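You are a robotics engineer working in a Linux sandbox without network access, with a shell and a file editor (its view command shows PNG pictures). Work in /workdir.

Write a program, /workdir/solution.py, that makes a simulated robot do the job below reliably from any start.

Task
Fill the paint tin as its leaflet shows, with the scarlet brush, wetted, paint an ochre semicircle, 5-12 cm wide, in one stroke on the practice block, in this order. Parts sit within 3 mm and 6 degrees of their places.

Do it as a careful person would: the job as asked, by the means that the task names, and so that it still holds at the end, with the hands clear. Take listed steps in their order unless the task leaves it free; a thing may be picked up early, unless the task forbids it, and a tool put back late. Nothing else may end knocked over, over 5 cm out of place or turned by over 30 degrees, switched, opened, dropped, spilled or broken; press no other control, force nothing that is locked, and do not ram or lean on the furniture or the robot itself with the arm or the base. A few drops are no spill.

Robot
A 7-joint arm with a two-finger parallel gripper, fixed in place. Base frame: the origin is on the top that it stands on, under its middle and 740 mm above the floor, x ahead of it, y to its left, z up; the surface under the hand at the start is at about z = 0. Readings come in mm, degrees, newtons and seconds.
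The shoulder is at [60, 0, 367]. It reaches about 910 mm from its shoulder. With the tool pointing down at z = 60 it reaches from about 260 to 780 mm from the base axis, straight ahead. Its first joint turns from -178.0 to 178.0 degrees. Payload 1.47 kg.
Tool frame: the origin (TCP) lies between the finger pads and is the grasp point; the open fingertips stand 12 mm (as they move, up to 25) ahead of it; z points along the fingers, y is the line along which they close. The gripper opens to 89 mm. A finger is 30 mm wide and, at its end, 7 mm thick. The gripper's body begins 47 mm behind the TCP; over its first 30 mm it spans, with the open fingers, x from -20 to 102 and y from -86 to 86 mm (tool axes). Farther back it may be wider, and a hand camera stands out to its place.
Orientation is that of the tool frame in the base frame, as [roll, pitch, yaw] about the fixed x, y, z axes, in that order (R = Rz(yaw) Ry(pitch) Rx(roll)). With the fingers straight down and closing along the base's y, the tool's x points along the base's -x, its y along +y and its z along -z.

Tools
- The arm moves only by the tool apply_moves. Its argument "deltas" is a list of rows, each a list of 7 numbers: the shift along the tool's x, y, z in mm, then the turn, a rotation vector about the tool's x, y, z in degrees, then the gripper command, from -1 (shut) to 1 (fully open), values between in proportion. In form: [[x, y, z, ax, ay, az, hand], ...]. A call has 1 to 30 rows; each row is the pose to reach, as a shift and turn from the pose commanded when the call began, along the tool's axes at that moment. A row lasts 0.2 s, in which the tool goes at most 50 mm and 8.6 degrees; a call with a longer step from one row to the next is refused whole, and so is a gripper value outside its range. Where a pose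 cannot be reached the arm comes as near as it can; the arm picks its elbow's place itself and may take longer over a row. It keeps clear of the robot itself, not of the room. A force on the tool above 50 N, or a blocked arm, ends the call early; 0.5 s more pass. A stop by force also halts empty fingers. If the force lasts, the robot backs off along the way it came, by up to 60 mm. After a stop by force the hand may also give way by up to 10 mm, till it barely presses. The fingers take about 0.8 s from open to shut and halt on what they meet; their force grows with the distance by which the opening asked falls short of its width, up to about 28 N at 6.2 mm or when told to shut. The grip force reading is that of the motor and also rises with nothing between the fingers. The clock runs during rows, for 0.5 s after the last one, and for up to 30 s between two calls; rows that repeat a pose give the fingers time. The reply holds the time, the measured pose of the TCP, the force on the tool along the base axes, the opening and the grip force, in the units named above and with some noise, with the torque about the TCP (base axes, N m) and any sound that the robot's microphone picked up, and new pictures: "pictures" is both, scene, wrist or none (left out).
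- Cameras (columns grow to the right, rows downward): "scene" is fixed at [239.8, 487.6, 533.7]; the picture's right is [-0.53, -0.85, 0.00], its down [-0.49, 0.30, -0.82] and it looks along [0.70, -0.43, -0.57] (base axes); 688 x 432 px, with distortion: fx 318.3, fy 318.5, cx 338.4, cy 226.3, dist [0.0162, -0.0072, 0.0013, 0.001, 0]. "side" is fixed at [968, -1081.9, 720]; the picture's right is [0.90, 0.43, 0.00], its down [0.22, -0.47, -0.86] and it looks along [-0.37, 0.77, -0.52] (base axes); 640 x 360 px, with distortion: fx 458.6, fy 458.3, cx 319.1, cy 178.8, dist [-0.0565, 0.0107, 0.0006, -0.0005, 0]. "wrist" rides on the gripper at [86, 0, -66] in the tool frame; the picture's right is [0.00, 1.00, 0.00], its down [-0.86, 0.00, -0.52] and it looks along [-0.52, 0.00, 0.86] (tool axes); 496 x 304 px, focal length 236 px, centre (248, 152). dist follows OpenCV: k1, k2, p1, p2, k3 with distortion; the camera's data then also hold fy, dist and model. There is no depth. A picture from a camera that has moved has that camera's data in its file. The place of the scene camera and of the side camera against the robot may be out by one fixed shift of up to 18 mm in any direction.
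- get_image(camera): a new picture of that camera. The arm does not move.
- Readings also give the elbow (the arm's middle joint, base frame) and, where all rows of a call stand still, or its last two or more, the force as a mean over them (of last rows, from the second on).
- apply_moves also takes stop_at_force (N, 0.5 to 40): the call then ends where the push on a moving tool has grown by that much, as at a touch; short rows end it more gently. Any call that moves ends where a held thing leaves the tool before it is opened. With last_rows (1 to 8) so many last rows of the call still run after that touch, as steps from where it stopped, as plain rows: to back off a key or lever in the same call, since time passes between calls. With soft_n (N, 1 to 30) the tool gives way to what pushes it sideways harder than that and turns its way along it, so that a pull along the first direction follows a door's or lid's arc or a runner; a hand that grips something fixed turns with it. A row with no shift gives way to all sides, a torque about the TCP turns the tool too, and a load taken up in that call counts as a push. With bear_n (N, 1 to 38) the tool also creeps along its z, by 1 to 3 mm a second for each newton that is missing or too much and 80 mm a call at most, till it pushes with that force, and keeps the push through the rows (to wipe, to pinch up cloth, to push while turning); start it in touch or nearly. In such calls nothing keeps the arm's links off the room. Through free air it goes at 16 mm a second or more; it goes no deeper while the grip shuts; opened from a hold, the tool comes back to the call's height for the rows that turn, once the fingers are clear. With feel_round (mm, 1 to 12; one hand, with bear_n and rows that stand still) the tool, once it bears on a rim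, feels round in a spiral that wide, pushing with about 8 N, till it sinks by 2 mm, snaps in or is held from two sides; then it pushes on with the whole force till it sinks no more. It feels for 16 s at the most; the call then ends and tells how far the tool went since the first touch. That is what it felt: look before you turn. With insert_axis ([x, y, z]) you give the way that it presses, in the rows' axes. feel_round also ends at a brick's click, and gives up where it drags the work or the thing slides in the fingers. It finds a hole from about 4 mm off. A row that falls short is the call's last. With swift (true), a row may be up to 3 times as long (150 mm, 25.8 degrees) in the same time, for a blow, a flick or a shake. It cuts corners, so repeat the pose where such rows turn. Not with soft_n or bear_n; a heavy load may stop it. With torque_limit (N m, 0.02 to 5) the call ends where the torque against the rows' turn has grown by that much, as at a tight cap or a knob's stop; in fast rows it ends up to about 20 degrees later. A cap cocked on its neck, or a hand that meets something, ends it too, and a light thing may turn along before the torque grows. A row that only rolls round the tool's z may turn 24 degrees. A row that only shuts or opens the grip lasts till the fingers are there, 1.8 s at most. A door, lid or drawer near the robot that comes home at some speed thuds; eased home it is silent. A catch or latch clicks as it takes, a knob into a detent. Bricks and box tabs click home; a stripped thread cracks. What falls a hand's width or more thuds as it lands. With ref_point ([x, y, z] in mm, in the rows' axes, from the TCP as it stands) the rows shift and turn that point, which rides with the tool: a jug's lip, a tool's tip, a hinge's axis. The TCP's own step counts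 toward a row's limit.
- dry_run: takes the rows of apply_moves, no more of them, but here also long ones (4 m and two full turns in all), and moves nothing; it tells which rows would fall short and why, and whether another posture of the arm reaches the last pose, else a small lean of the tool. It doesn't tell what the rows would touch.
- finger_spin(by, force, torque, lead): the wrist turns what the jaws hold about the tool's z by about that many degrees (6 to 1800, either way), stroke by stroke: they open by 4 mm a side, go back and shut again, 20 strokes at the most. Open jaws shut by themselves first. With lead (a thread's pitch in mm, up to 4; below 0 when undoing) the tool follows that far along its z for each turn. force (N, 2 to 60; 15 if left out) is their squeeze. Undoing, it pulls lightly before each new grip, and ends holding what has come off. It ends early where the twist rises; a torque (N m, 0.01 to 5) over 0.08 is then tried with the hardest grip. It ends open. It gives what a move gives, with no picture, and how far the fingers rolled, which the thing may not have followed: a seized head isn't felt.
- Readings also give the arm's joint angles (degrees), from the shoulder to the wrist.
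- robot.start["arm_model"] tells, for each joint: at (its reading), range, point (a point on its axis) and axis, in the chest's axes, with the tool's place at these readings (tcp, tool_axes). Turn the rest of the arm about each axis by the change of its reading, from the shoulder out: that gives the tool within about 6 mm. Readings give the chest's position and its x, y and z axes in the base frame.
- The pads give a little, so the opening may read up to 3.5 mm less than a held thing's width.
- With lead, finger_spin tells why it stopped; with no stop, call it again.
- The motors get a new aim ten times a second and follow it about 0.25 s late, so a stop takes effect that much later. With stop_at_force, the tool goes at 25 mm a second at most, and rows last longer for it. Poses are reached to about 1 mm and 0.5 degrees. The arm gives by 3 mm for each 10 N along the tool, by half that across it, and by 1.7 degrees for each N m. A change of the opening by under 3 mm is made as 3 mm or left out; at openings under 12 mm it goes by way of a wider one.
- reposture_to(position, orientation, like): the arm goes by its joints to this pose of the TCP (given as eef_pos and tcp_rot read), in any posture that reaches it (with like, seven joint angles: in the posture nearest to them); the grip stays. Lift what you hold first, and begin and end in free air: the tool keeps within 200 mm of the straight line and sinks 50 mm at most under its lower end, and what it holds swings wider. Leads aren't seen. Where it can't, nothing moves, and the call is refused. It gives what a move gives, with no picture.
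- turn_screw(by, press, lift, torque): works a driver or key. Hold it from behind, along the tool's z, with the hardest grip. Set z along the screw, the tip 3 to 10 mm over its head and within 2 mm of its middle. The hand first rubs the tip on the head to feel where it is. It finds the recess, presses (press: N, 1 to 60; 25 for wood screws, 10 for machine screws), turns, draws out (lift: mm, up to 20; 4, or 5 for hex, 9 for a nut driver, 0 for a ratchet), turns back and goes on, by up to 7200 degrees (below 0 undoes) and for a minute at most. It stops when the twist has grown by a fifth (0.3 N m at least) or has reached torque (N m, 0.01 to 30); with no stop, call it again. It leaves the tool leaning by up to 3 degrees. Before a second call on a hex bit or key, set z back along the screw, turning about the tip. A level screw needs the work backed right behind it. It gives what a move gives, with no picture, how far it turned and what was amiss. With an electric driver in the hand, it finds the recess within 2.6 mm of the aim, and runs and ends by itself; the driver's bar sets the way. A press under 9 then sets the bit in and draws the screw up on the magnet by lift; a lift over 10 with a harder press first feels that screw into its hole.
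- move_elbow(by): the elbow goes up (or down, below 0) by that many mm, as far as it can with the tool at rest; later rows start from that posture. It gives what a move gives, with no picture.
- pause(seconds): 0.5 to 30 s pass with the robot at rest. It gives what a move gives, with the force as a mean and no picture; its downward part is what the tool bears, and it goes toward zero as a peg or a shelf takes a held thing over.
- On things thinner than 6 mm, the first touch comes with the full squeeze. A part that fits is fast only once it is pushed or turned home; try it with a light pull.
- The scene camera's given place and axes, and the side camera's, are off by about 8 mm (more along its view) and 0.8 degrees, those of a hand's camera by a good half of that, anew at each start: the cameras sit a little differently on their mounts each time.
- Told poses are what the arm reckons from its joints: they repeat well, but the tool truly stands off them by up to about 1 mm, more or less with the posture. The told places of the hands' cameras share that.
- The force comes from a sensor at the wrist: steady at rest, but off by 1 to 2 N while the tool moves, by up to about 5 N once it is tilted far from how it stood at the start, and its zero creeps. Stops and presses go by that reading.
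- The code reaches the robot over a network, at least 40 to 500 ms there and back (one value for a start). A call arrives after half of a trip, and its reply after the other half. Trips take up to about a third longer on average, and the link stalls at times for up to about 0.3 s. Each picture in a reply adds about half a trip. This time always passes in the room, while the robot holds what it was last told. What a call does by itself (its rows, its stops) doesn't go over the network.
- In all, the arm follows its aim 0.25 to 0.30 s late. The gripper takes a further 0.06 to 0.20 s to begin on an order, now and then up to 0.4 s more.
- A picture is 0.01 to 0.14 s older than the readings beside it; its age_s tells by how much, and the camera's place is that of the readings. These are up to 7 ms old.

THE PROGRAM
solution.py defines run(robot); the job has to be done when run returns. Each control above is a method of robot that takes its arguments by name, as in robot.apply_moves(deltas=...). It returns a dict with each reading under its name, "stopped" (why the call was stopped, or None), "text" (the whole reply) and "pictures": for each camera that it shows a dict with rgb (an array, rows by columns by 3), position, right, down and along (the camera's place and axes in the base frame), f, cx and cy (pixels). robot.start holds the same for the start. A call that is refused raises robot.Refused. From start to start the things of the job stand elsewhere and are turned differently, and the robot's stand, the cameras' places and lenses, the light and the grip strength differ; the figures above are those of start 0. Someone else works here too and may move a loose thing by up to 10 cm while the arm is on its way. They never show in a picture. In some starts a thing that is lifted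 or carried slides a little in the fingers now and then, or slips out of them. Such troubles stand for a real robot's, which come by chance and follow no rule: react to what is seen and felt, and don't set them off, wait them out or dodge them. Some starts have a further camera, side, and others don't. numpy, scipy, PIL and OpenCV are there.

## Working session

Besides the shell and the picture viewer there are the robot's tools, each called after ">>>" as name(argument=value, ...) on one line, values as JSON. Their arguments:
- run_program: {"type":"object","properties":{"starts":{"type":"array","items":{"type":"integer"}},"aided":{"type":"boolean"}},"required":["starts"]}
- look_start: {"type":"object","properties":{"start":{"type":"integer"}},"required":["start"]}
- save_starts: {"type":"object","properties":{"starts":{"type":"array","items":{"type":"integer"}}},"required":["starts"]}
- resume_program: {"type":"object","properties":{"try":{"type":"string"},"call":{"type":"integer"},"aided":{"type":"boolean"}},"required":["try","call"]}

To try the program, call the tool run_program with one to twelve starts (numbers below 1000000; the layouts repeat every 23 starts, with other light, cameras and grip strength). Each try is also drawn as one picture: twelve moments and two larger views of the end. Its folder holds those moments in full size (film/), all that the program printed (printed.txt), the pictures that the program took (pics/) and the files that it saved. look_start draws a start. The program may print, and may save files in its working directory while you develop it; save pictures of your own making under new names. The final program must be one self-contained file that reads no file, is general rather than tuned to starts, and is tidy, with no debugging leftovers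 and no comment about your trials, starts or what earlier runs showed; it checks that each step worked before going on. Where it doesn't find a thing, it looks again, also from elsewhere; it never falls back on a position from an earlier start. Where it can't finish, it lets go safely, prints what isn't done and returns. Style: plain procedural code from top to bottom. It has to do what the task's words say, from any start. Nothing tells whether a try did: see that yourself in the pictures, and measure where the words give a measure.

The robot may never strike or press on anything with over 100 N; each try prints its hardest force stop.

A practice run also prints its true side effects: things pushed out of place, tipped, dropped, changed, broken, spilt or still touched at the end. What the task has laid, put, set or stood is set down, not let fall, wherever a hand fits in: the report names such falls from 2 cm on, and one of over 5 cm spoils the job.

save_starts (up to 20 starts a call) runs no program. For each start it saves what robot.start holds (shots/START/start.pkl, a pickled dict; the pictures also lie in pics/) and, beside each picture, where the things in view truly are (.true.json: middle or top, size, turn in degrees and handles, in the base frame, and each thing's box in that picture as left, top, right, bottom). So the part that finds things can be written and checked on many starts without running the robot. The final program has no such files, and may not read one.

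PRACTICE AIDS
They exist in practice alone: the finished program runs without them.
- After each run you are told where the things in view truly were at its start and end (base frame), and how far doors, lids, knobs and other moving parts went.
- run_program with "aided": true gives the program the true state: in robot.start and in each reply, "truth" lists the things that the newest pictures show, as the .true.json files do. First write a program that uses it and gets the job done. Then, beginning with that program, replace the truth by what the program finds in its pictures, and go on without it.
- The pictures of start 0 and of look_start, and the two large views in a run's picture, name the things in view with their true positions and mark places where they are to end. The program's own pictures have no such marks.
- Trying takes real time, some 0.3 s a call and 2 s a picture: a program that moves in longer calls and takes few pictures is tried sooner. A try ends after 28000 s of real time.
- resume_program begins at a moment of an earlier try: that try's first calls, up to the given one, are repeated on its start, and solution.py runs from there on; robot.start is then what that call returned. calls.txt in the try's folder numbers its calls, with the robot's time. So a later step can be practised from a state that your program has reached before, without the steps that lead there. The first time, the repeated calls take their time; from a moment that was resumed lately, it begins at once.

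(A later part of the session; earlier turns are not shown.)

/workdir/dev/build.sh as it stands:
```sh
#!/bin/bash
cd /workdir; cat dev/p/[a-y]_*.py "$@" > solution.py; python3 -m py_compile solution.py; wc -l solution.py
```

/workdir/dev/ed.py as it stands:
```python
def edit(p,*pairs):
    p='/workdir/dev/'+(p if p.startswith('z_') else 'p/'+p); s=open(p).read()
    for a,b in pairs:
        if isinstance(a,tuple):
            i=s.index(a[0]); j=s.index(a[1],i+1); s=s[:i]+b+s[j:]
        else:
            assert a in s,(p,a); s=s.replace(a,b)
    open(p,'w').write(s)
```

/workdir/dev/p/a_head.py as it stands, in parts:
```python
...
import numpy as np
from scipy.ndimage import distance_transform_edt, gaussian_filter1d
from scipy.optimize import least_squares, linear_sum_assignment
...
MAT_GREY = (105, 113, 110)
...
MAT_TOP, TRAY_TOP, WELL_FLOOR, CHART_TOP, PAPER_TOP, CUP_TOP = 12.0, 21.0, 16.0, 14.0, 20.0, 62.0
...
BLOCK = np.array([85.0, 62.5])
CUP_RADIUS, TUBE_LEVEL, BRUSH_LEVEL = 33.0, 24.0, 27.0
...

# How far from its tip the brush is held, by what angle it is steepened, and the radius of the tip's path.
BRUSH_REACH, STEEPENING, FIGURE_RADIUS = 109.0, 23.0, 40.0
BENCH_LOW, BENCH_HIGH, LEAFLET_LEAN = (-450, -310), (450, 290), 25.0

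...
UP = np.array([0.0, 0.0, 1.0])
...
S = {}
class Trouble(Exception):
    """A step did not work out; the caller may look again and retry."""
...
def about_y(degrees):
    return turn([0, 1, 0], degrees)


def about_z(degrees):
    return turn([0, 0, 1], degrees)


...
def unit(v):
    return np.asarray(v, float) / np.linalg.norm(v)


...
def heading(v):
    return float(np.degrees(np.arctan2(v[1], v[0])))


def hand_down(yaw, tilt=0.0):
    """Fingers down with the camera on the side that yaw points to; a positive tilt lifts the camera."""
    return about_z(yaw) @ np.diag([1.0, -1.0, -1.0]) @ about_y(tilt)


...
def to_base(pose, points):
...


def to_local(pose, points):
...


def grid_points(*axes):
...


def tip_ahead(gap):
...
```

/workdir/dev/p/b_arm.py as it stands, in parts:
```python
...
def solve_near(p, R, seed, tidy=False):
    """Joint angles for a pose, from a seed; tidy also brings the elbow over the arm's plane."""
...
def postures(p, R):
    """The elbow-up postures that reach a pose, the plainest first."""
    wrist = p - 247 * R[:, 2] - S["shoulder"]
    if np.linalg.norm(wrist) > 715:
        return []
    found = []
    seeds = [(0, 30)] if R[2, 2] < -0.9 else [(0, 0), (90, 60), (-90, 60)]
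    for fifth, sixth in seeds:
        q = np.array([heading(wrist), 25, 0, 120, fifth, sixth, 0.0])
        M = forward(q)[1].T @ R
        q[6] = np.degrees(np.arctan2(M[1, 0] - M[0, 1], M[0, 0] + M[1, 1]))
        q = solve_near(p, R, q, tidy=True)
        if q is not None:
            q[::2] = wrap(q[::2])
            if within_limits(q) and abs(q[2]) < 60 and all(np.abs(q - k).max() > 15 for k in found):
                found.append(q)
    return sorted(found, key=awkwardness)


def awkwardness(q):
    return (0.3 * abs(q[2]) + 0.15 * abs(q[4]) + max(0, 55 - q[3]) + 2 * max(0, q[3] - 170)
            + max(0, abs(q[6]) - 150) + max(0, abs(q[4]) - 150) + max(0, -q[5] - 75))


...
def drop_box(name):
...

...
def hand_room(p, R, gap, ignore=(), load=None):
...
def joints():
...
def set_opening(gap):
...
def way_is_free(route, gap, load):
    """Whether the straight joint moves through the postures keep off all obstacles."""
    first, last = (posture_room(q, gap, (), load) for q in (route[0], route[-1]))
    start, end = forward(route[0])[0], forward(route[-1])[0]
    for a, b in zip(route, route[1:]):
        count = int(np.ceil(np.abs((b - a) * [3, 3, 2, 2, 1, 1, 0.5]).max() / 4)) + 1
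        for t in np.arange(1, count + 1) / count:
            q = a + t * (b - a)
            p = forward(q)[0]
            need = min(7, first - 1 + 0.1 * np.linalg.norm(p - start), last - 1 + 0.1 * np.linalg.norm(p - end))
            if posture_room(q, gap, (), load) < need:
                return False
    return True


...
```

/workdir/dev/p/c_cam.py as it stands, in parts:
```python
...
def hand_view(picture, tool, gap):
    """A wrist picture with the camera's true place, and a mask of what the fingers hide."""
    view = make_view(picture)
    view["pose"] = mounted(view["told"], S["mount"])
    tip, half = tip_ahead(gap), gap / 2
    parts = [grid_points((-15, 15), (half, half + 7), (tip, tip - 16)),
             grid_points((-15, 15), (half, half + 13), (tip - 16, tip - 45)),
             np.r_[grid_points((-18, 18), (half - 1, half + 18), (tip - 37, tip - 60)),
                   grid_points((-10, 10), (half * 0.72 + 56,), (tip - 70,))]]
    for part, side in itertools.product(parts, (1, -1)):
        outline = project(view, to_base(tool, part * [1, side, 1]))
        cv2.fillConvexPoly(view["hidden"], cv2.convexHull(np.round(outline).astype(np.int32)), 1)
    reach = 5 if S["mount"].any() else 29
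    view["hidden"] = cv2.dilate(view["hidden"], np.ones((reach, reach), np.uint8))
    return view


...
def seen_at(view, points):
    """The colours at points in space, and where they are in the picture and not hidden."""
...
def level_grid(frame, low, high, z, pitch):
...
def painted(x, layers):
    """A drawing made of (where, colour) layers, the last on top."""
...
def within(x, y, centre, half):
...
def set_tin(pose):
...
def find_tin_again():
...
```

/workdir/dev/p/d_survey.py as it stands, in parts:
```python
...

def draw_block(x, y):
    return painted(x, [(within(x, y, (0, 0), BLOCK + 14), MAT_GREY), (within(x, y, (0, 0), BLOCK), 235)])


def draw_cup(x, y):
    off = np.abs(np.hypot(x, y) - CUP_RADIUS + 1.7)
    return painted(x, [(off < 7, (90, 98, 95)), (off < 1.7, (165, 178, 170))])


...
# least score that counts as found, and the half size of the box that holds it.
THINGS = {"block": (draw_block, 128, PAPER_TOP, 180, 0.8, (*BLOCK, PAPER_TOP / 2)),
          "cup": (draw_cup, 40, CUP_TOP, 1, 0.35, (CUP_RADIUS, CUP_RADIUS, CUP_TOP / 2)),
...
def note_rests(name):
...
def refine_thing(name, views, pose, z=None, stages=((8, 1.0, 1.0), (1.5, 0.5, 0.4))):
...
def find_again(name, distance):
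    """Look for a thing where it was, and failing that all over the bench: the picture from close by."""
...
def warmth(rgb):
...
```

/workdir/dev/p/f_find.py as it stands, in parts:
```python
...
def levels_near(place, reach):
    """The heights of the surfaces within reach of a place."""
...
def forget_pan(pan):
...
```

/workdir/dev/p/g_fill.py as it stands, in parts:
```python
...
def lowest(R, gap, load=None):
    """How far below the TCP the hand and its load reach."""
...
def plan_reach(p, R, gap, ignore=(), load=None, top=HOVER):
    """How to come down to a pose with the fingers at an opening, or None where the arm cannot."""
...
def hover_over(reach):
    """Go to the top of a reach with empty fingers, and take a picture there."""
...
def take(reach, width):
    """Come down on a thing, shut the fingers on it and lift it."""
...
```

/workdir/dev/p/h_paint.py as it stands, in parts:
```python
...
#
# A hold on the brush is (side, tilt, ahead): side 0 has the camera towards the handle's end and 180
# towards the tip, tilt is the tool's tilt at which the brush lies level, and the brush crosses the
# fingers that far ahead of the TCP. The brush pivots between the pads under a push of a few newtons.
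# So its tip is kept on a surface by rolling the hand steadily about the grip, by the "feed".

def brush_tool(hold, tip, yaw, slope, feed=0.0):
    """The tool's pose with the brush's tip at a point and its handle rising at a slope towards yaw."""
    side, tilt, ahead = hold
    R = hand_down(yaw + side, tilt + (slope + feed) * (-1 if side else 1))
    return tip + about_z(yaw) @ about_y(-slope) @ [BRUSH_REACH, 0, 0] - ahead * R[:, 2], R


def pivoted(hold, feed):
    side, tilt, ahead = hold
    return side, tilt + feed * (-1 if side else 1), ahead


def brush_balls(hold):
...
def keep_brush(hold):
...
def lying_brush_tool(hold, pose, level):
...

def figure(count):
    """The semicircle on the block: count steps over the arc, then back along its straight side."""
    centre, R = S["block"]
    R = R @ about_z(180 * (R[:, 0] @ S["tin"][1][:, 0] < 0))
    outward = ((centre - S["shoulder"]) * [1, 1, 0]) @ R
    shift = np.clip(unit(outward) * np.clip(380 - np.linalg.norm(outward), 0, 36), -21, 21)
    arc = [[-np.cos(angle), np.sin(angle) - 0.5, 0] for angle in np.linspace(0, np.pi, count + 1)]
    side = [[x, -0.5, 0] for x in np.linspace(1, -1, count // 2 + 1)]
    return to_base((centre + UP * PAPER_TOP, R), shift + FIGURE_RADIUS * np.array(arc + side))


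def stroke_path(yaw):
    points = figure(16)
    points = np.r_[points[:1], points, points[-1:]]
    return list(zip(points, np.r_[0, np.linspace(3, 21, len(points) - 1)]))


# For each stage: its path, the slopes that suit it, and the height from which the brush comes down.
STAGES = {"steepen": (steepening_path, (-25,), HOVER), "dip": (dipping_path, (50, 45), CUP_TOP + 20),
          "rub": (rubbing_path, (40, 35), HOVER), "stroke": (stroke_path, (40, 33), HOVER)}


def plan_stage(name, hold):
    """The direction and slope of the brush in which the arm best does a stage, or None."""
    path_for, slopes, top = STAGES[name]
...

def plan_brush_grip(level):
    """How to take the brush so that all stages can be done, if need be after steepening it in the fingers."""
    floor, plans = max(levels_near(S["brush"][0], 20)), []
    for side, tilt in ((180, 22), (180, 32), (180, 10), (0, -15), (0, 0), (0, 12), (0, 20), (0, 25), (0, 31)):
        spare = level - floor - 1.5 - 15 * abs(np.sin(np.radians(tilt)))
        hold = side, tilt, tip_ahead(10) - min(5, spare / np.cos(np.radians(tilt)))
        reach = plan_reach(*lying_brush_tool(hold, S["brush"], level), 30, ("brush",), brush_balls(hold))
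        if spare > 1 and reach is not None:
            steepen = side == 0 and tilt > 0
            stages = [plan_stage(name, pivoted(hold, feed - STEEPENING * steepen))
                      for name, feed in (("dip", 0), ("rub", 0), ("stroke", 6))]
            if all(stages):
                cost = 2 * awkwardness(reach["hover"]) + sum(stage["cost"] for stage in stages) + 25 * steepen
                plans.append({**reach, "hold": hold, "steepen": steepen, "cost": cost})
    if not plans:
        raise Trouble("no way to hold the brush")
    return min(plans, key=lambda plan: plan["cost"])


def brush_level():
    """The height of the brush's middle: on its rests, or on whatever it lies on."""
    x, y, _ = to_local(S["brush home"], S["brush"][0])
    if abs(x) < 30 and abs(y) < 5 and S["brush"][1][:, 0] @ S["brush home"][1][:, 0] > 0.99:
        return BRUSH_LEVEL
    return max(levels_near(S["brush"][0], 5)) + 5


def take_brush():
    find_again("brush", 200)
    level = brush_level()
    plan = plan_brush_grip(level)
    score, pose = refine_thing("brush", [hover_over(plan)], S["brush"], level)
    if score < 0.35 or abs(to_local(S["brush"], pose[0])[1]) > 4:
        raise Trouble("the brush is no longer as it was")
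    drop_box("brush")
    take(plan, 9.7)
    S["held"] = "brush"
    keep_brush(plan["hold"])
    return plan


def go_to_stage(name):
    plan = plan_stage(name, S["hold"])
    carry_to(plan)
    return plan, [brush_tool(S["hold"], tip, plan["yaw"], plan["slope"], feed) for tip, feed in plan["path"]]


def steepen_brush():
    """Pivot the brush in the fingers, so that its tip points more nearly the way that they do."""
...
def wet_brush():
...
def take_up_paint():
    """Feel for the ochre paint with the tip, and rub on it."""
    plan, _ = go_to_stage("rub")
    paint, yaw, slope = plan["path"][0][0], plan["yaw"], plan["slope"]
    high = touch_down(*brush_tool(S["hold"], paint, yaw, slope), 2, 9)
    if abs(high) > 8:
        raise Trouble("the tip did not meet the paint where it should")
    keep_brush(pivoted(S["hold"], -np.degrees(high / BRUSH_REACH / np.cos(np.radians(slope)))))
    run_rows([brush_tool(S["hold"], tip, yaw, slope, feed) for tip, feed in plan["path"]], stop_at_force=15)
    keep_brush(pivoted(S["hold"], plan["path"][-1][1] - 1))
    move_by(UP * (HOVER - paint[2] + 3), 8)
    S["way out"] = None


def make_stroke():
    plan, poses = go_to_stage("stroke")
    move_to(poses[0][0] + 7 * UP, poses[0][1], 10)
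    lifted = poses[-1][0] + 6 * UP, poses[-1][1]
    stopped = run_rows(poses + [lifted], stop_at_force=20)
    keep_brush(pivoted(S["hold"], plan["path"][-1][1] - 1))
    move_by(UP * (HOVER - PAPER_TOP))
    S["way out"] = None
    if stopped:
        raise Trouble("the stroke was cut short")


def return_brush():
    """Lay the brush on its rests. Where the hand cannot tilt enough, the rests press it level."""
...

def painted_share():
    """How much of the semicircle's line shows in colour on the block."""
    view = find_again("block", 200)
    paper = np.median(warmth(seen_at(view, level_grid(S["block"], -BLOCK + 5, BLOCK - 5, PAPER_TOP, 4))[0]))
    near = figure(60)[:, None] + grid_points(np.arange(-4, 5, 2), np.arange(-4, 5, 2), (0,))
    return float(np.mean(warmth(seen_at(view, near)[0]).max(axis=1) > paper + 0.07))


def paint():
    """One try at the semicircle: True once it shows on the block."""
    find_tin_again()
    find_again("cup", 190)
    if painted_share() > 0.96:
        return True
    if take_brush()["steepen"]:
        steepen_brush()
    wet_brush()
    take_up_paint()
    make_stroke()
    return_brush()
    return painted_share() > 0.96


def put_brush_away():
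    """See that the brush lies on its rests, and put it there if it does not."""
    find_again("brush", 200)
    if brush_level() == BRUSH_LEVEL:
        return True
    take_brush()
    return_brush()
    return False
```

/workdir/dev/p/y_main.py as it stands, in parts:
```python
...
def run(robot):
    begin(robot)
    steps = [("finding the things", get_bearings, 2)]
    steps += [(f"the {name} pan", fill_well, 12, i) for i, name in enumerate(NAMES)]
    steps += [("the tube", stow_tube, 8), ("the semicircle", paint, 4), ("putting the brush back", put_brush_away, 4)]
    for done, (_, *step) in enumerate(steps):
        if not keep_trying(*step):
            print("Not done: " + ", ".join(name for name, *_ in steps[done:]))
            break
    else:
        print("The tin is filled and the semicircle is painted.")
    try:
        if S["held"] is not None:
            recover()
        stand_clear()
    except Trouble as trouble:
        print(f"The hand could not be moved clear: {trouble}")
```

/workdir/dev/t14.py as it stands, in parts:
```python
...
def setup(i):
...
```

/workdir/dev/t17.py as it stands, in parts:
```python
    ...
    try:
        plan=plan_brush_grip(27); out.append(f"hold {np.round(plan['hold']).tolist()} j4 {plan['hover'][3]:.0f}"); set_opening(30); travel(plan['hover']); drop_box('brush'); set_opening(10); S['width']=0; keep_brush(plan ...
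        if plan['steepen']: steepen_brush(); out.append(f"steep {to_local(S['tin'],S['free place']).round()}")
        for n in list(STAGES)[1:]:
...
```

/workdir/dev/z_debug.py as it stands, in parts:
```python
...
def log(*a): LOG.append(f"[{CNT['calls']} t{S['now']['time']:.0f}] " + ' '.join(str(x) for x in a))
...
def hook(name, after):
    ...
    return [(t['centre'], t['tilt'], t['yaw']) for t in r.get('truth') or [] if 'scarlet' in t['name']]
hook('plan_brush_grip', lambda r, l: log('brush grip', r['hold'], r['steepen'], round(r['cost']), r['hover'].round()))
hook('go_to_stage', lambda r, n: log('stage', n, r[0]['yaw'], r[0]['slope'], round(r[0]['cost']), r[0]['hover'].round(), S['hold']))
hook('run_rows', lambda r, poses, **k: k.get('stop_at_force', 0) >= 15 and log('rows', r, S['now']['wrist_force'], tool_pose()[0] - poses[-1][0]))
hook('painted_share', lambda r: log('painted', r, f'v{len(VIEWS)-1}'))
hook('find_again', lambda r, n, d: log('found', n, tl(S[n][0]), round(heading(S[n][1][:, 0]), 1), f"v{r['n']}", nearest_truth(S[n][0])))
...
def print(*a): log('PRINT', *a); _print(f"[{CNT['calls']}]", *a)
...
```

```bash
cd /workdir && cat > /tmp/e.py <<'E'
exec(open('/workdir/dev/ed.py').read())
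edit('a_head.py',
('from scipy.ndimage import distance_transform_edt,', 'from scipy.ndimage import binary_fill_holes, distance_transform_edt,'),
(('# How far from its tip the brush is held', 'BENCH_LOW'), '''# The brush pivots about a point that far from its tip, and that far from the middle of the pads.
BRUSH_REACH, PIVOT_ASIDE = 87.0, 9.0
STEEPENING, FIGURE_RADIUS = 23.0, 40.0
'''))
edit('b_arm.py',
(('    found = []\n    seeds =', '        q = np.array([heading(wrist)'), '''    found, steep = [], R[2, 2] < -0.9
    for fifth, sixth in ((0, 30 * steep), (90, 60), (-90, 60)):
        if steep and any(abs(q[2]) < 15 for q in found):
            break
'''))
edit('c_cam.py',
('a mask of what the fingers hide.', 'a mask of what the fingers and their load hide.'),
('    for part, side in itertools.product(parts, (1, -1)):', '''    if S["load"] is not None:
        parts.append(np.concatenate([ball[:3] + (ball[3] + 2) * grid_points(*[(-1, 1)] * 3) for ball in S["load"]]))
    for part, side in itertools.product(parts, (1, -1)):'''))
edit('d_survey.py',
(('def draw_block', 'def draw_cup'), '''def draw_block(x, y):
    """The block's border, leaving out the middle that gets painted."""
    return painted(x, [(within(x, y, (0, 0), BLOCK + 14), MAT_GREY), (within(x, y, (0, 0), BLOCK), 235),
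                       (within(x, y, (0, 0), BLOCK - 11), np.nan)])


'''),
('PAPER_TOP, 180, 0.8,', 'PAPER_TOP, 180, 0.7,'))
edit('h_paint.py',
(('# A hold on the brush', 'def pivoted'), '''# A hold on the brush is (side, tilt, ahead): side 0 has the camera towards the handle's end and 180
# towards the tip, tilt is the tool's tilt at which the brush lies level, and the brush crosses the
# fingers that far ahead of the TCP. The brush pivots between the pads under a push of a few newtons,
# and does so smoothly when it lies deep in them. So its tip is kept on a surface by rolling the hand
# steadily about the pivot, by the "feed".

def brush_tool(hold, tip, yaw, slope, feed=0.0):
    """The tool's pose with the brush's tip at a point and its handle rising at a slope towards yaw."""
    side, tilt, ahead = hold
    sign = -1 if side else 1
    R = hand_down(yaw + side, tilt + (slope + feed) * sign)
    return tip + about_z(yaw) @ about_y(-slope) @ [BRUSH_REACH, 0, 0] + R @ [PIVOT_ASIDE * sign, 0, -ahead], R


'''),
(('def figure', '# For each stage'), '''def stroke_path(yaw):
    """The semicircle: over the arc and back along the straight side, a little away from the arm if that is near."""
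    centre, R = S["block"]
    R = R @ about_z(180 * (R[:, 0] @ S["tin"][1][:, 0] < 0))
    outward = ((centre - S["shoulder"]) * [1, 1, 0]) @ R
    shift = np.clip(unit(outward) * np.clip(380 - np.linalg.norm(outward), 0, 36), -20, 20)
    arc = [[-np.cos(angle), np.sin(angle) - 0.5, 0] for angle in np.linspace(0, np.pi, 17)]
    side = [[x, -0.5, 0] for x in np.linspace(1, -1, 9)]
    points = to_base((centre + UP * PAPER_TOP, R), shift + FIGURE_RADIUS * np.array(arc[:1] + arc + side + side[-1:]))
    return list(zip(points, np.r_[0, np.linspace(4, 23, len(points) - 1)]))


'''),
(('def plan_brush_grip', 'def brush_level'), '''def brush_grips(level):
    """The ways to take the brush, each as deep in the fingers as the floor under it allows."""
    floor, plans = max(levels_near(S["brush"][0], 20)), []
    for side, tilt in ((180, 0), (180, 6), (180, 12), (0, -10), (0, 0), (0, 12), (0, 20), (0, 25), (0, 31)):
        p, R = lying_brush_tool((side, tilt, tip_ahead(10)), S["brush"], level)
        depth = min(12, (p[2] - lowest(R, 10) - floor - 1.5) / -R[2, 2])
        hold = side, tilt, tip_ahead(10) - depth
        reach = plan_reach(*lying_brush_tool(hold, S["brush"], level), 30, ("brush",), brush_balls(hold))
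        if depth > 1 and reach is not None:
            cost = 2 * awkwardness(reach["hover"]) + 3 * (12 - depth)
            plans.append({**reach, "hold": hold, "steepen": side == 0 and tilt > 0, "cost": cost})
    return plans


def painting_grips():
    """The grips in which all stages can be done, if need be after steepening the brush in the fingers."""
    plans = []
    for plan in brush_grips(BRUSH_LEVEL):
        stages = [plan_stage(name, pivoted(plan["hold"], feed - STEEPENING * plan["steepen"]))
                  for name, feed in (("dip", 0), ("rub", 0), ("stroke", 6))]
        if all(stages):
            plans.append({**plan, "cost": plan["cost"] + sum(stage["cost"] for stage in stages) + 25 * plan["steepen"]})
    return plans


'''),
(('def take_brush', 'def go_to_stage'), '''def take_brush(plans):
    if not plans:
        raise Trouble("no way to hold the brush")
    plan = min(plans, key=lambda option: option["cost"])
    score, pose = refine_thing("brush", [hover_over(plan)], S["brush"], brush_level())
    if score < 0.35 or abs(to_local(S["brush"], pose[0])[1]) > 4:
        raise Trouble("the brush is no longer as it was")
    drop_box("brush")
    take(plan, 9.7)
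    S["held"] = "brush"
    keep_brush(plan["hold"])
    return plan


'''),
('''    plan, _ = go_to_stage("rub")''', '''    find_tin_again()
    plan, _ = go_to_stage("rub")'''),
('''    plan, poses = go_to_stage("stroke")''', '''    find_again("block", 230)
    plan, poses = go_to_stage("stroke")'''),
(('def painted_share', '    return False\n'), '''def put_brush_away():
    """See that the brush lies on its rests, and put it there if it does not."""
    find_again("brush", 200)
    if brush_level() == BRUSH_LEVEL:
        return True
    take_brush(brush_grips(brush_level()))
    return_brush()
'''))
s=open('/workdir/dev/p/h_paint.py').read().rstrip('\n')+'''


def semicircle_shows():
    """Whether a closed line of paint, of the width asked for, shows on the block."""
    set_opening(89)
    rgb, visible = seen_at(find_again("block", 230), level_grid(S["block"], 4 - BLOCK, BLOCK - 4, PAPER_TOP, 1))
    line = visible & (warmth(rgb) > np.percentile(warmth(rgb)[visible], 30) + 0.06)
    enclosed = binary_fill_holes(line | ~visible) & ~line & visible
    return enclosed.sum() > 400 and 50 < np.count_nonzero(line.sum(axis=0) > 3) < 120


def paint():
    """One try at the semicircle: True once it shows on the block."""
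    if semicircle_shows():
        return True
    find_again("cup", 190)
    if not put_brush_away():
        return False
    if take_brush(painting_grips())["steepen"]:
        steepen_brush()
    wet_brush()
    take_up_paint()
    make_stroke()
    return_brush()
    return semicircle_shows()

'''
open('/workdir/dev/p/h_paint.py','w').write(s)
edit('z_debug.py',
("hook('plan_brush_grip', lambda r, l: log('brush grip', r['hold'], r['steepen'], round(r['cost']), r['hover'].round()))", "hook('take_brush', lambda r, l: log('brush grip', np.round(r['hold'], 1).tolist(), r['steepen'], round(r['cost']), r['hover'].round()))"),
("hook('painted_share', lambda r: log('painted', r, f'v{len(VIEWS)-1}'))", '''def _shows(r):
    log('painted', r, f'v{len(VIEWS)-1}'); v = {**VIEWS[-1], 'rgb': VIEWS[-1]['rgb']}
    cv2.imwrite('blk.png', seen_at(v, level_grid(S['block'], -BLOCK, BLOCK, PAPER_TOP, 0.5))[0][:, :, ::-1].astype('u1'))
hook('semicircle_shows', _shows)'''),
("r[0]['hover'].round(), S['hold']))", "r[0]['hover'].round(), np.round(S['hold'], 1).tolist()))"))
edit('y_main.py',('("the semicircle", paint, 4)','("the semicircle", paint, 6)'))
E
python3 /tmp/e.py; sed -i 's/plan=plan_brush_grip(27);/plan=min(painting_grips(),key=lambda p:p["cost"]);/; s/.stroke.:20/"stroke":22/' dev/t17.py; tail -50 dev/p/h_paint.py | head -24; (python3 dev/t17.py 0 1 2 3 4 5 6 7 8 9 10 11 > /tmp/o1 2>&1 & python3 dev/t17.py 12 13 14 15 16 17 18 19 20 21 22 > /tmp/o2 2>&1; wait); cat /tmp/o1 /tmp/o2
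```

```text
        raise Trouble("the stroke was cut short")


def return_brush():
    """Lay the brush on its rests. Where the hand cannot tilt enough, the rests press it level."""
    side, level_at, ahead = S["hold"]
    for tilt in level_at + np.array(sorted(range(-45, 46, 3), key=abs)):
        reach = plan_reach(*lying_brush_tool((side, tilt, ahead), S["brush home"], BRUSH_LEVEL), 26, (), S["load"])
        if reach is not None and hand_room(*reach["tool"], 10, ("clutter",)) > 1:
            carry_to(reach)
            touch_down(*reach["tool"], 4 if tilt == level_at else 11, 1.5)
            let_go(26)
            return set_thing("brush", S["brush home"])
    raise Trouble("the brush's rests cannot be reached")


def put_brush_away():
    """See that the brush lies on its rests, and put it there if it does not."""
    find_again("brush", 200)
    if brush_level() == BRUSH_LEVEL:
        return True
    take_brush(brush_grips(brush_level()))
    return_brush()
    return False
0 10 hold [0.0, 20.0, 13.0] j4 67 | steep [ 100. -145.    0.] | dip y25 s50 c8  | rub y25 s40 c5  | stroke y25 s40 c8  | ret 25 of 25.0
1 8 hold [0.0, 20.0, 13.0] j4 55 | steep [ 100. -145.    0.] | dip y40 s50 c11  | rub y40 s40 c4  | stroke y20 s40 c2  | ret 25 of 25.0
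2 8 hold [0.0, 20.0, 13.0] j4 55 | steep [ 100. -145.    0.] | dip y40 s50 c11  | rub y40 s40 c4  | stroke y20 s40 c1  | ret 25 of 25.0
3 17 hold [0.0, 0.0, 13.0] j4 167 | dip y130 s50 c4  | rub y150 s40 c1  | stroke y-150 s40 c50  | ret 28 of 28
4 17 hold [0.0, 0.0, 13.0] j4 165 | dip y131 s50 c1  | rub y151 s40 c4  | stroke y-149 s40 c47  | ret 28 of 28
5 17 hold [0.0, 0.0, 13.0] j4 167 | dip y130 s50 c4  | rub y150 s40 c1  | stroke y-150 s40 c50  | ret 28 of 28
6 19 hold [0.0, 0.0, 13.0] j4 162 | dip y114 s50 c1  | rub y154 s40 c5  | stroke y-166 s40 c45  | ret 28 of 28
7 8 hold [0.0, 20.0, 13.0] j4 55 | steep [ 100. -145.    0.] | dip y40 s50 c11  | rub y40 s40 c4  | stroke y20 s40 c2  | ret 25 of 25.0
8 19 hold [0.0, 0.0, 13.0] j4 165 | dip y116 s50 c1  | rub y156 s40 c5  | stroke y-164 s40 c48  | no free way
9 17 hold [180.0, 12.0, 17.0] j4 169 | dip y-70 s50 c1  | rub y-30 s40 c0  | stroke y-10 s40 c20  | ret 16 of -16
10 20 hold [0.0, 0.0, 13.0] j4 166 | dip y136 s50 c1  | rub y156 s40 c2  | stroke y-144 s40 c29  | ret 28 of 28
11 18 hold [180.0, 6.0, 14.0] j4 167 | dip y-65 s50 c0  | rub y-25 s40 c1  | stroke y-25 s40 c34  | ret 22 of -22
12 8 hold [0.0, 20.0, 13.0] j4 57 | steep [ 100. -145.    0.] | dip y25 s50 c5  | rub y25 s40 c2  | stroke y5 s40 c10  | ret 25 of 25.0
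13 17 hold [0.0, 0.0, 13.0] j4 167 | dip y130 s50 c4  | rub y150 s40 c1  | stroke y-150 s40 c50  | ret 28 of 28
14 18 hold [0.0, 0.0, 13.0] j4 164 | dip y130 s50 c1  | rub y150 s40 c3  | stroke y-150 s40 c35  | ret 28 of 28
15 18 hold [0.0, 0.0, 13.0] j4 165 | dip y129 s50 c5  | rub y149 s40 c1  | stroke y-171 s40 c25  | ret 28 of 28
16 17 hold [180.0, 12.0, 17.0] j4 169 | dip y-70 s50 c1  | rub y-30 s40 c0  | stroke y-10 s40 c20  | ret 16 of -16
17 8 hold [0.0, 20.0, 13.0] j4 57 | steep [ 100. -145.    0.] | dip y25 s50 c5  | rub y25 s40 c2  | stroke y5 s40 c10  | ret 25 of 25.0
18 8 hold [0.0, 25.0, 13.0] j4 54 | steep [ 100. -145.    0.] | dip y40 s50 c9  | rub y40 s40 c4  | stroke y20 s33 c22  | ret 30 of 30.0
19 18 hold [0.0, 0.0, 13.0] j4 169 | dip y132 s50 c5  | rub y152 s40 c0  | stroke y-148 s40 c51  | ret 28 of 28
20 19 hold [0.0, 0.0, 13.0] j4 164 | dip y115 s50 c5  | rub y155 s40 c2  | stroke y-145 s40 c44  | ret 28 of 28
21 17 hold [180.0, 12.0, 17.0] j4 169 | dip y-70 s50 c1  | rub y-30 s40 c0  | stroke y-10 s40 c20  | ret 16 of -16
22 8 hold [0.0, 20.0, 13.0] j4 55 | steep [ 100. -145.    0.] | dip y40 s50 c11  | rub y40 s40 c4  | stroke y20 s40 c2  | ret 25 of 25.0
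```

```bash
cd /workdir && cat > dev/t22.py <<'E'
__name__='x'; exec(open('dev/t14.py').read())
for i in map(int,sys.argv[1:]):
    setup(i)
    for p in list(S['pans']): forget_pan(p)
    S['seated']=set(range(12)); set_tin(S['tin']); drop_box('tube'); note_rests('brush'); S['brush home']=S['brush']
    print(i,'robot',to_local(S['tin'],np.zeros(3)).round(),'block',S['block'][0].round(),'brush',S['brush'][0].round())
    for plan in brush_grips(27):
        st=plan_stage('stroke',pivoted(plan['hold'],6-23*plan['steepen']))
        if st:
            poses=[brush_tool(pivoted(plan['hold'],6-23*plan['steepen']),t,st['yaw'],st['slope'],f) for t,f in st['path']]
            q=st['hover']; Q=[]
            for p in poses: q=solve_near(*p,q); Q.append(q)
        print('  ',np.round(plan['hold']),plan['hover'].round(),round(plan['cost']),'|',st and (st['yaw'],st['slope'],round(st['cost']),np.min(Q,0).round(),np.max(Q,0).round(), round(min(hand_room(*p,10,('clutter',)) for p in poses))))
E
python3 dev/t22.py 3 8 10 | sed 's/array//g; s/\. / /g'
```

```text
3 robot [ 360 -230    0.] block [220 155   0.] brush [320  85   0.]
   [180   0  13.] [ 19   7   0 167  -0   5 -71.] 0 | None
   [180   6  14.] [-33  10  42 168 -14   3 -68.] 32 | (300, 40, 43, ([ 65.,  12.,  -7., 139., -55.,  48., -16.]), ([ 74.,  31.,   1., 158., -42.,  71.,  -5.]), 5)
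   [180  12  17.] [-56  17  54 168 -31   3 -63.] 51 | (260, 40, 18, ([ 55.,  10.,  -6., 133., -25.,  50., -11.]), ([ 62.,  30.,   0., 154., -16.,  73.,  -5.]), 13)
   [  0 -10  16.] [-51  15  51 168 -27   3 116.] 46 | (100, 40, 30, ([ -5.,  27.,  -8., 158., -89., -57., -40.]), ([ 17.,  54.,   7., 167., -57., -39., -22.]), 18)
   [ 0  0 13.] [ 19   7   0 167  -0   5 109.] 0 | (120, 40, 50, ([ -86.,   53.,   45.,  158.,  -42.,    1., -107.]), ([-47.,  81.,  54., 167., -38.,  35., -79.]), 17)
   [ 0 12 13.] [ 26   8  -5 161 -36  18 145.] 14 | (100, 40, 31, ([ -5.,  27.,  -7., 159., -87., -56., -40.]), ([ 18.,  53.,   8., 167., -55., -38., -23.]), 17)
   [ 0 20 13.] [ 31  10  -4 157 -39  28 154.] 22 | (100, 33, 60, ([ -3.,  31.,  -7., 158., -84., -58., -41.]), ([ 20.,  57.,   8., 166., -52., -40., -25.]), 13)
   [ 0 25 13.] [ 35  12  -4 154 -40  33 157.] 29 | (120, 40, 49, ([ -86.,   56.,   45.,  157.,  -40.,    2., -109.]), ([-49.,  82.,  54., 167., -36.,  37., -82.]), 17)
   [ 0 31 13.] [ 39  15  -5 151 -39  40 161.] 36 | (120, 40, 45, ([ -86.,   63.,   43.,  154.,  -35.,    7., -115.]), ([-55.,  86.,  52., 165., -31.,  41., -92.]), 17)
8 robot [ 363 -233    0.] block [269 -50   0.] brush [ 288 -171    0.]
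   [180   0  13.] [-36   8  -0 165  -0   6 -80.] 0 | None
   [180   6  14.] [-82  10  38 166  -5   6 -83.] 27 | (200, 40, 35, ([  0.,  13.,  -7., 131., -22.,  55.,  -9.]), ([  6.,  34.,  -0., 152., -13.,  78.,  -4.]), 5)
   [180  12  17.] [-107   17   55  166  -15    6  -83.] 47 | (200, 40, 20, ([ -2.,   8.,  -7., 136., -23.,  49., -10.]), ([  5.,  28.,   1., 157., -13.,  72.,  -4.]), 16)
   [  0 -10  16.] [-101   14   51  166  -13    6   98.] 42 | (60, 33, 50, ([ -53.,   24.,   -9.,  152., -103.,  -47.,  -28.]), ([-33.,  47.,   4., 163., -77., -28., -10.]), 29)
   [ 0  0 13.] [-36   8  -0 165  -0   6 100.] 0 | (60, 40, 48, ([-148.,   51.,   41.,  161.,  -50.,   -6., -105.]), ([-102.,   81.,   52.,  170.,  -43.,   36.,  -73.]), 34)
   [ 0 12 13.] [-29   9  -5 160 -40  17 140.] 15 | (60, 33, 51, ([ -54.,   23.,   -8.,  153., -102.,  -45.,  -29.]), ([-33.,  46.,   6., 163., -75., -27., -10.]), 27)
   [ 0 20 13.] [-24  10  -4 157 -45  26 151.] 18 | (60, 40, 50, ([-148.,   47.,   41.,  162.,  -55.,   -8., -100.]), ([-97.,  80.,  53., 170., -47.,  35., -65.]), 34)
   [ 0 25 13.] [-20  12  -4 155 -46  32 155.] 26 | (60, 40, 47, ([-148.,   54.,   40.,  160.,  -47.,   -4., -107.]), ([-105.,   82.,   51.,  170.,  -40.,   37.,  -78.]), 32)
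   [ 0 31 13.] [-15  15  -5 152 -46  38 159.] 34 | (60, 33, 65, ([-145.,   53.,   39.,  160.,  -50.,   -9., -105.]), ([-97.,  84.,  49., 169., -44.,  35., -75.]), 25)
10 robot [ 473 -186    0.] block [315  60   0.] brush [334 -61   0.]
   [180   0  13.] [-12   8  -0 166  -0   6 -56.] 0 | None
   [180   6  14.] [-57  10  35 168 -16   1 -50.] 29 | (180, 40, 30, ([  9.,  21.,  -4., 117.,   6.,  60.,   0.]), ([ 15.,  41.,   1., 139.,  11.,  85.,   7.]), 6)
   [180  12  17.] [-77  15  43 168 -39  -2 -40.] 47 | (180, 40, 5, ([ 10.,  15.,  -4., 122.,   6.,  54.,   0.]), ([ 16.,  35.,   1., 144.,  11.,  79.,   7.]), 19)
   [  0 -10  16.] [-72  14  42 168 -33  -1 138.] 43 | (60, 40, 23, ([-29.,  28.,  -4., 155., -73., -63., -37.]), ([-11.,  53.,   8., 165., -52., -38., -15.]), 37)
   [ 0  0 13.] [-12   8  -0 166  -0   6 124.] 0 | (80, 40, 29, ([ -23.,   40.,  -11.,  136., -100.,  -68.,  -26.]), ([ -8.,  62.,  -1., 147., -85., -49., -10.]), 36)
   [ 0 12 13.] [ -4   9  -5 159 -25  21 151.] 12 | (60, 40, 23, ([-28.,  28.,  -4., 156., -72., -62., -37.]), ([-10.,  52.,   8., 165., -51., -36., -15.]), 36)
   [ 0 20 13.] [ -0  12  -4 153 -28  31 158.] 26 | (80, 40, 29, ([-23.,  37., -11., 138., -99., -65., -25.]), ([ -7.,  59.,  -0., 148., -85., -46.,  -7.]), 39)
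   [ 0 25 13.] [  2  15  -4 150 -28  37 160.] 31 | (80, 33, 49, ([-22.,  37., -10., 138., -97., -62., -26.]), ([ -6.,  59.,   0., 149., -82., -43.,  -8.]), 30)
   [ 0 31 13.] [  6  18  -4 145 -28  44 163.] 36 | (100, 33, 62, ([ -97.,   56.,   52.,  145.,  -20.,   15., -118.]), ([-72.,  78.,  58., 156., -16.,  36., -98.]), 25)
```

```bash
cd /workdir && cat > /tmp/e.py <<'E'
exec(open('/workdir/dev/ed.py').read())
edit('b_arm.py',
('''    return (0.3 * abs(q[2]) + 0.15 * abs(q[4]) + max(0, 55 - q[3]) + 2 * max(0, q[3] - 170)
            + max(0, abs(q[6]) - 150)''','''    return (0.3 * abs(q[2]) + 0.15 * abs(q[4]) + max(0, 55 - q[3]) + 2 * max(0, q[3] - 170)
            + 0.5 * max(0, abs(q[2]) - 25) + max(0, abs(q[6]) - 150)'''))
edit('h_paint.py',
('((180, 0), (180, 6), (180, 12), (0, -10), (0, 0), (0, 12), (0, 20), (0, 25), (0, 31))','((180, 0), (180, 10), (0, -10), (0, 0), (0, 10), (0, 20), (0, 25), (0, 31))'),
('''            cost = 2 * awkwardness(reach["hover"]) + 3 * (12 - depth)
            plans.append({**reach, "hold": hold, "steepen": side == 0 and tilt > 0, "cost": cost})''',
'''            plans.append({**reach, "hold": hold, "cost": 2 * awkwardness(reach["hover"]) + 3 * (12 - depth)})'''),
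('can be done, if need be after steepening the brush in the fingers.','can be done once the brush is steepened in the fingers.'),
('feed - STEEPENING * plan["steepen"]','feed - STEEPENING'),
(' + 25 * plan["steepen"]',''),
('''    keep_brush(plan["hold"])
    return plan
''','''    keep_brush(plan["hold"])
'''),
('''    if take_brush(painting_grips())["steepen"]:
        steepen_brush()
''','''    take_brush(painting_grips())
    steepen_brush()
'''))
edit('z_debug.py',("log('brush grip', np.round(r['hold'], 1).tolist(), r['steepen'], round(r['cost']), r['hover'].round())","log('brush grip', np.round(S['hold'], 1).tolist(), joints().round())"))
E
python3 /tmp/e.py; sed -i "s/if plan\['steepen'\]: //" dev/t17.py; (python3 dev/t17.py 0 1 2 3 4 5 6 7 8 9 10 11 > /tmp/o1 2>&1 & python3 dev/t17.py 12 13 14 15 16 17 18 19 20 21 22 > /tmp/o2 2>&1; wait); cat /tmp/o1 /tmp/o2 | sed 's/\.0//g; s/  */ /g'
```

```text
0 11 hold [0, 20, 13] j4 67 | steep [ 100. -145. 0.] | dip y25 s50 c8 | rub y25 s40 c5 | stroke y25 s40 c8 | ret 25 of 25
1 9 hold [0, 20, 13] j4 55 | steep [ 100. -145. 0.] | dip y40 s50 c11 | rub y40 s40 c4 | stroke y20 s40 c2 | ret 25 of 25
2 9 hold [0, 20, 13] j4 55 | steep [ 100. -145. 0.] | dip y40 s50 c11 | rub y40 s40 c4 | stroke y20 s40 c1 | ret 25 of 25
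3 17 hold [180, 0, 13] j4 167 | steep [280. 175. 12.] | dip y-50 s50 c4 | rub y-30 s40 c0 | stroke y-10 s40 c6 | ret 5 of -5
4 16 hold [180, 0, 13] j4 165 | steep [ 80. -145. 0.] | dip y-49 s50 c4 | rub y-29 s40 c1 | stroke y-9 s40 c8 | ret 5 of -5
5 16 hold [180, 0, 13] j4 167 | steep [280. 175. 12.] | dip y-50 s50 c4 | rub y-30 s40 c0 | stroke y-10 s40 c6 | ret 5 of -5
6 20 hold [180, 0, 13] j4 162 | steep [320. 175. 12.] | dip y-66 s50 c3 | rub y-26 s40 c1 | stroke y-26 s40 c5 | ret 5 of -5
7 9 hold [0, 20, 13] j4 55 | steep [ 100. -145. 0.] | dip y40 s50 c11 | rub y40 s40 c4 | stroke y20 s40 c2 | ret 25 of 25
8 17 hold [180, 0, 13] j4 165 | steep [280. 175. 12.] | dip y-64 s50 c4 | rub y-24 s40 c1 | stroke y-4 s40 c10 | ret 5 of -5
9 15 hold [180, 0, 13] j4 170 | steep [280. 175. 12.] | dip y-70 s50 c3 | rub y-30 s40 c0 | stroke y10 s40 c18 | ret 5 of -5
10 17 hold [180, 0, 13] j4 166 | steep [280. 175. 12.] | dip y-44 s50 c4 | rub y-24 s40 c0 | stroke y-24 s40 c0 | ret 5 of -5
11 17 hold [180, 0, 13] j4 166 | steep [280. 175. 12.] | dip y-65 s50 c4 | rub y-25 s40 c1 | stroke y-5 s40 c10 | ret 5 of -5
12 9 hold [0, 20, 13] j4 57 | steep [ 100. -145. 0.] | dip y25 s50 c5 | rub y25 s40 c2 | stroke y5 s40 c10 | ret 25 of 25
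13 17 hold [180, 0, 13] j4 167 | steep [280. 175. 12.] | dip y-50 s50 c4 | rub y-30 s40 c0 | stroke y-10 s40 c6 | ret 5 of -5
14 17 hold [180, 0, 13] j4 164 | steep [280. 175. 12.] | dip y-50 s50 c4 | rub y-30 s40 c1 | stroke y-10 s40 c4 | ret 5 of -5
15 18 hold [180, 0, 13] j4 165 | steep [280. 175. 12.] | dip y-71 s50 c4 | rub y-31 s40 c0 | stroke y-11 s40 c6 | ret 5 of -5
16 16 hold [180, 0, 13] j4 169 | steep [280. 175. 12.] | dip y-70 s50 c3 | rub y-30 s40 c0 | stroke y10 s40 c18 | ret 5 of -5
17 9 hold [0, 20, 13] j4 57 | steep [ 100. -145. 0.] | dip y25 s50 c5 | rub y25 s40 c2 | stroke y5 s40 c10 | ret 25 of 25
18 8 hold [0, 25, 13] j4 54 | steep [ 100. -145. 0.] | dip y40 s50 c9 | rub y40 s40 c4 | stroke y20 s33 c22 | ret 30 of 30
19 17 hold [180, 0, 13] j4 169 | steep [ -0. -145. 0.] | dip y-48 s50 c5 | rub y-28 s40 c0 | stroke y12 s40 c11 | ret 5 of -5
20 17 hold [180, 0, 13] j4 164 | steep [280. 175. 12.] | dip y-65 s50 c5 | rub y-25 s40 c1 | stroke y-5 s40 c7 | ret 5 of -5
21 15 hold [180, 0, 13] j4 170 | steep [280. 175. 12.] | dip y-70 s50 c3 | rub y-30 s40 c0 | stroke y10 s40 c18 | ret 5 of -5
22 8 hold [0, 20, 13] j4 55 | steep [ 100. -145. 0.] | dip y40 s50 c11 | rub y40 s40 c4 | stroke y20 s40 c2 | ret 25 of 25
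```

```bash
cd /workdir
dev/build.sh dev/z_debug.py
```

```text
2034 solution.py
```

>>> run_program(starts=[1,20], aided=true)

```text
start 1: the program ran to its end; ended at 1017 s after 527 calls; force stops 0; side effects: none; picture: runs/019_start1/film.png
truly, at the start (base frame, mm): studio paint tin middle [490.0, 230.0, 17.0], turned 0.0 degrees; lemon yellow whole pan middle [285.0, 69.0, 6.0], turned 3.0 degrees; yellow ochre whole pan middle [175.0, 28.0, 6.0], turned -94.0 degrees; orange whole pan middle [516.0, 447.0, 18.0], turned -37.0 degrees; cadmium red whole pan middle [254.0, 426.0, 18.0], turned -70.0 degrees; rose whole pan middle [158.0, 193.0, 18.0], turned 166.0 degrees; violet whole pan middle [276.0, 250.0, 18.0], turned -150.0 degrees; cobalt blue whole pan middle [190.0, 420.0, 18.0], turned -53.0 degrees; turquoise whole pan middle [224.0, 256.0, 18.0], turned 140.0 degrees; sap green whole pan middle [363.0, 257.0, 18.0], turned 170.0 degrees; burnt umber whole pan middle [191.0, 138.0, 14.0], turned 6.0 degrees; lamp black whole pan middle [509.0, 129.0, 12.0], turned -28.0 degrees; chinese white whole pan middle [373.0, 408.0, 18.0], turned 90.0 degrees; travel brush tube middle [290.0, 380.0, 24.0], turned 0.0 degrees; scarlet brush middle [765.0, 320.0, 27.0], turned 180.0 degrees; practice block middle [695.0, 220.0, 16.0], turned 0.0 degrees
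truly, at the end (base frame, mm): studio paint tin middle [490.0, 230.0, 17.0], turned 0.0 degrees; lemon yellow whole pan middle [431.0, 266.0, 22.0], turned 180.0 degrees; yellow ochre whole pan middle [455.0, 266.0, 22.0], turned -180.0 degrees; orange whole pan middle [478.0, 266.0, 22.0], turned 180.0 degrees; cadmium red whole pan middle [502.0, 266.0, 22.0], turned -180.0 degrees; rose whole pan middle [526.0, 266.0, 22.0], turned 180.0 degrees; violet whole pan middle [549.0, 266.0, 22.0], turned 180.0 degrees; cobalt blue whole pan middle [431.0, 220.0, 22.0], turned 0.0 degrees; turquoise whole pan middle [455.0, 220.0, 22.0], turned 180.0 degrees; sap green whole pan middle [478.0, 219.0, 22.0], turned 180.0 degrees; burnt umber whole pan middle [502.0, 220.0, 22.0], turned 180.0 degrees; lamp black whole pan middle [526.0, 220.0, 22.0], turned 180.0 degrees; chinese white whole pan middle [549.0, 220.0, 22.0], turned 0.0 degrees; travel brush tube middle [490.0, 183.0, 21.0], turned 0.0 degrees; scarlet brush middle [765.0, 320.0, 27.0], turned 180.0 degrees; practice block middle [695.0, 220.0, 16.0], turned 0.0 degrees
[118] Trying again: the pan is no longer as it was
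[470] Trying again: the fingers did not shut on the thing
[480] Trying again: the fingers did not shut on the thing
[490] Trying again: the fingers did not shut on the thing
[500] Trying again: the fingers did not shut on the thing
[510] Trying again: the fingers did not shut on the thing
[520] Trying again: the fingers did not shut on the thing
[526] Not done: the tube, the semicircle, putting the brush back
real 866 cpu 63 calls 527 looks 114

start 20: the program ran to its end; ended at 1010 s after 568 calls; force stops 0; side effects: none; picture: runs/019_start20/film.png
truly, at the start (base frame, mm): studio paint tin middle [453.0, 127.0, 17.0], turned -135.0 degrees; lemon yellow whole pan middle [577.0, 305.0, 18.0], turned 44.0 degrees; yellow ochre whole pan middle [592.0, 403.0, 12.0], turned -132.0 degrees; orange whole pan middle [755.0, 132.0, 18.0], turned 37.0 degrees; cadmium red whole pan middle [779.0, 312.0, 18.0], turned 168.0 degrees; rose whole pan middle [717.0, 355.0, 18.0], turned 166.0 degrees; violet whole pan middle [269.0, 139.0, 6.0], turned -167.0 degrees; cobalt blue whole pan middle [616.0, 240.0, 18.0], turned 19.0 degrees; turquoise whole pan middle [634.0, 351.0, 18.0], turned 91.0 degrees; sap green whole pan middle [653.0, 456.0, 14.0], turned -133.0 degrees; burnt umber whole pan middle [323.0, 139.0, 10.0], turned 135.0 degrees; lamp black whole pan middle [389.0, 214.0, 10.0], turned -75.0 degrees; chinese white whole pan middle [637.0, -34.0, 13.0], turned 101.0 degrees; travel brush tube middle [700.0, 162.0, 24.0], turned -135.0 degrees; scarlet brush middle [322.0, -131.0, 27.0], turned 45.0 degrees; practice block middle [301.0, -11.0, 16.0], turned -135.0 degrees
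truly, at the end (base frame, mm): studio paint tin middle [452.0, 127.0, 17.0], turned -135.0 degrees; lemon yellow whole pan middle [519.0, 143.0, 22.0], turned 45.0 degrees; yellow ochre whole pan middle [502.0, 127.0, 22.0], turned 45.0 degrees; orange whole pan middle [486.0, 110.0, 22.0], turned 45.0 degrees; cadmium red whole pan middle [468.0, 93.0, 22.0], turned 45.0 degrees; rose whole pan middle [452.0, 76.0, 22.0], turned -135.0 degrees; violet whole pan middle [435.0, 59.0, 22.0], turned -135.0 degrees; cobalt blue whole pan middle [487.0, 176.0, 22.0], turned 45.0 degrees; turquoise whole pan middle [470.0, 159.0, 22.0], turned 45.0 degrees; sap green whole pan middle [454.0, 143.0, 22.0], turned -135.0 degrees; burnt umber whole pan middle [436.0, 125.0, 22.0], turned 45.0 degrees; lamp black whole pan middle [419.0, 109.0, 22.0], turned -135.0 degrees; chinese white whole pan middle [403.0, 91.0, 22.0], turned 45.0 degrees; travel brush tube middle [420.0, 161.0, 20.0], turned -135.0 degrees; scarlet brush middle [322.0, -131.0, 27.0], turned 45.0 degrees; practice block middle [301.0, -11.0, 16.0], turned -135.0 degrees
[263] Trying again: something stopped the arm on its way
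[504] Trying again: the fingers did not shut on the thing
[514] Trying again: the fingers did not shut on the thing
[524] Trying again: the fingers did not shut on the thing
[534] Trying again: the fingers did not shut on the thing
[544] Trying again: the fingers did not shut on the thing
[554] Trying again: the fingers did not shut on the thing
[564] Trying again: the fingers did not shut on the thing
[567] Not done: the tube, the semicircle, putting the brush back
real 864 cpu 69 calls 568 looks 119
```

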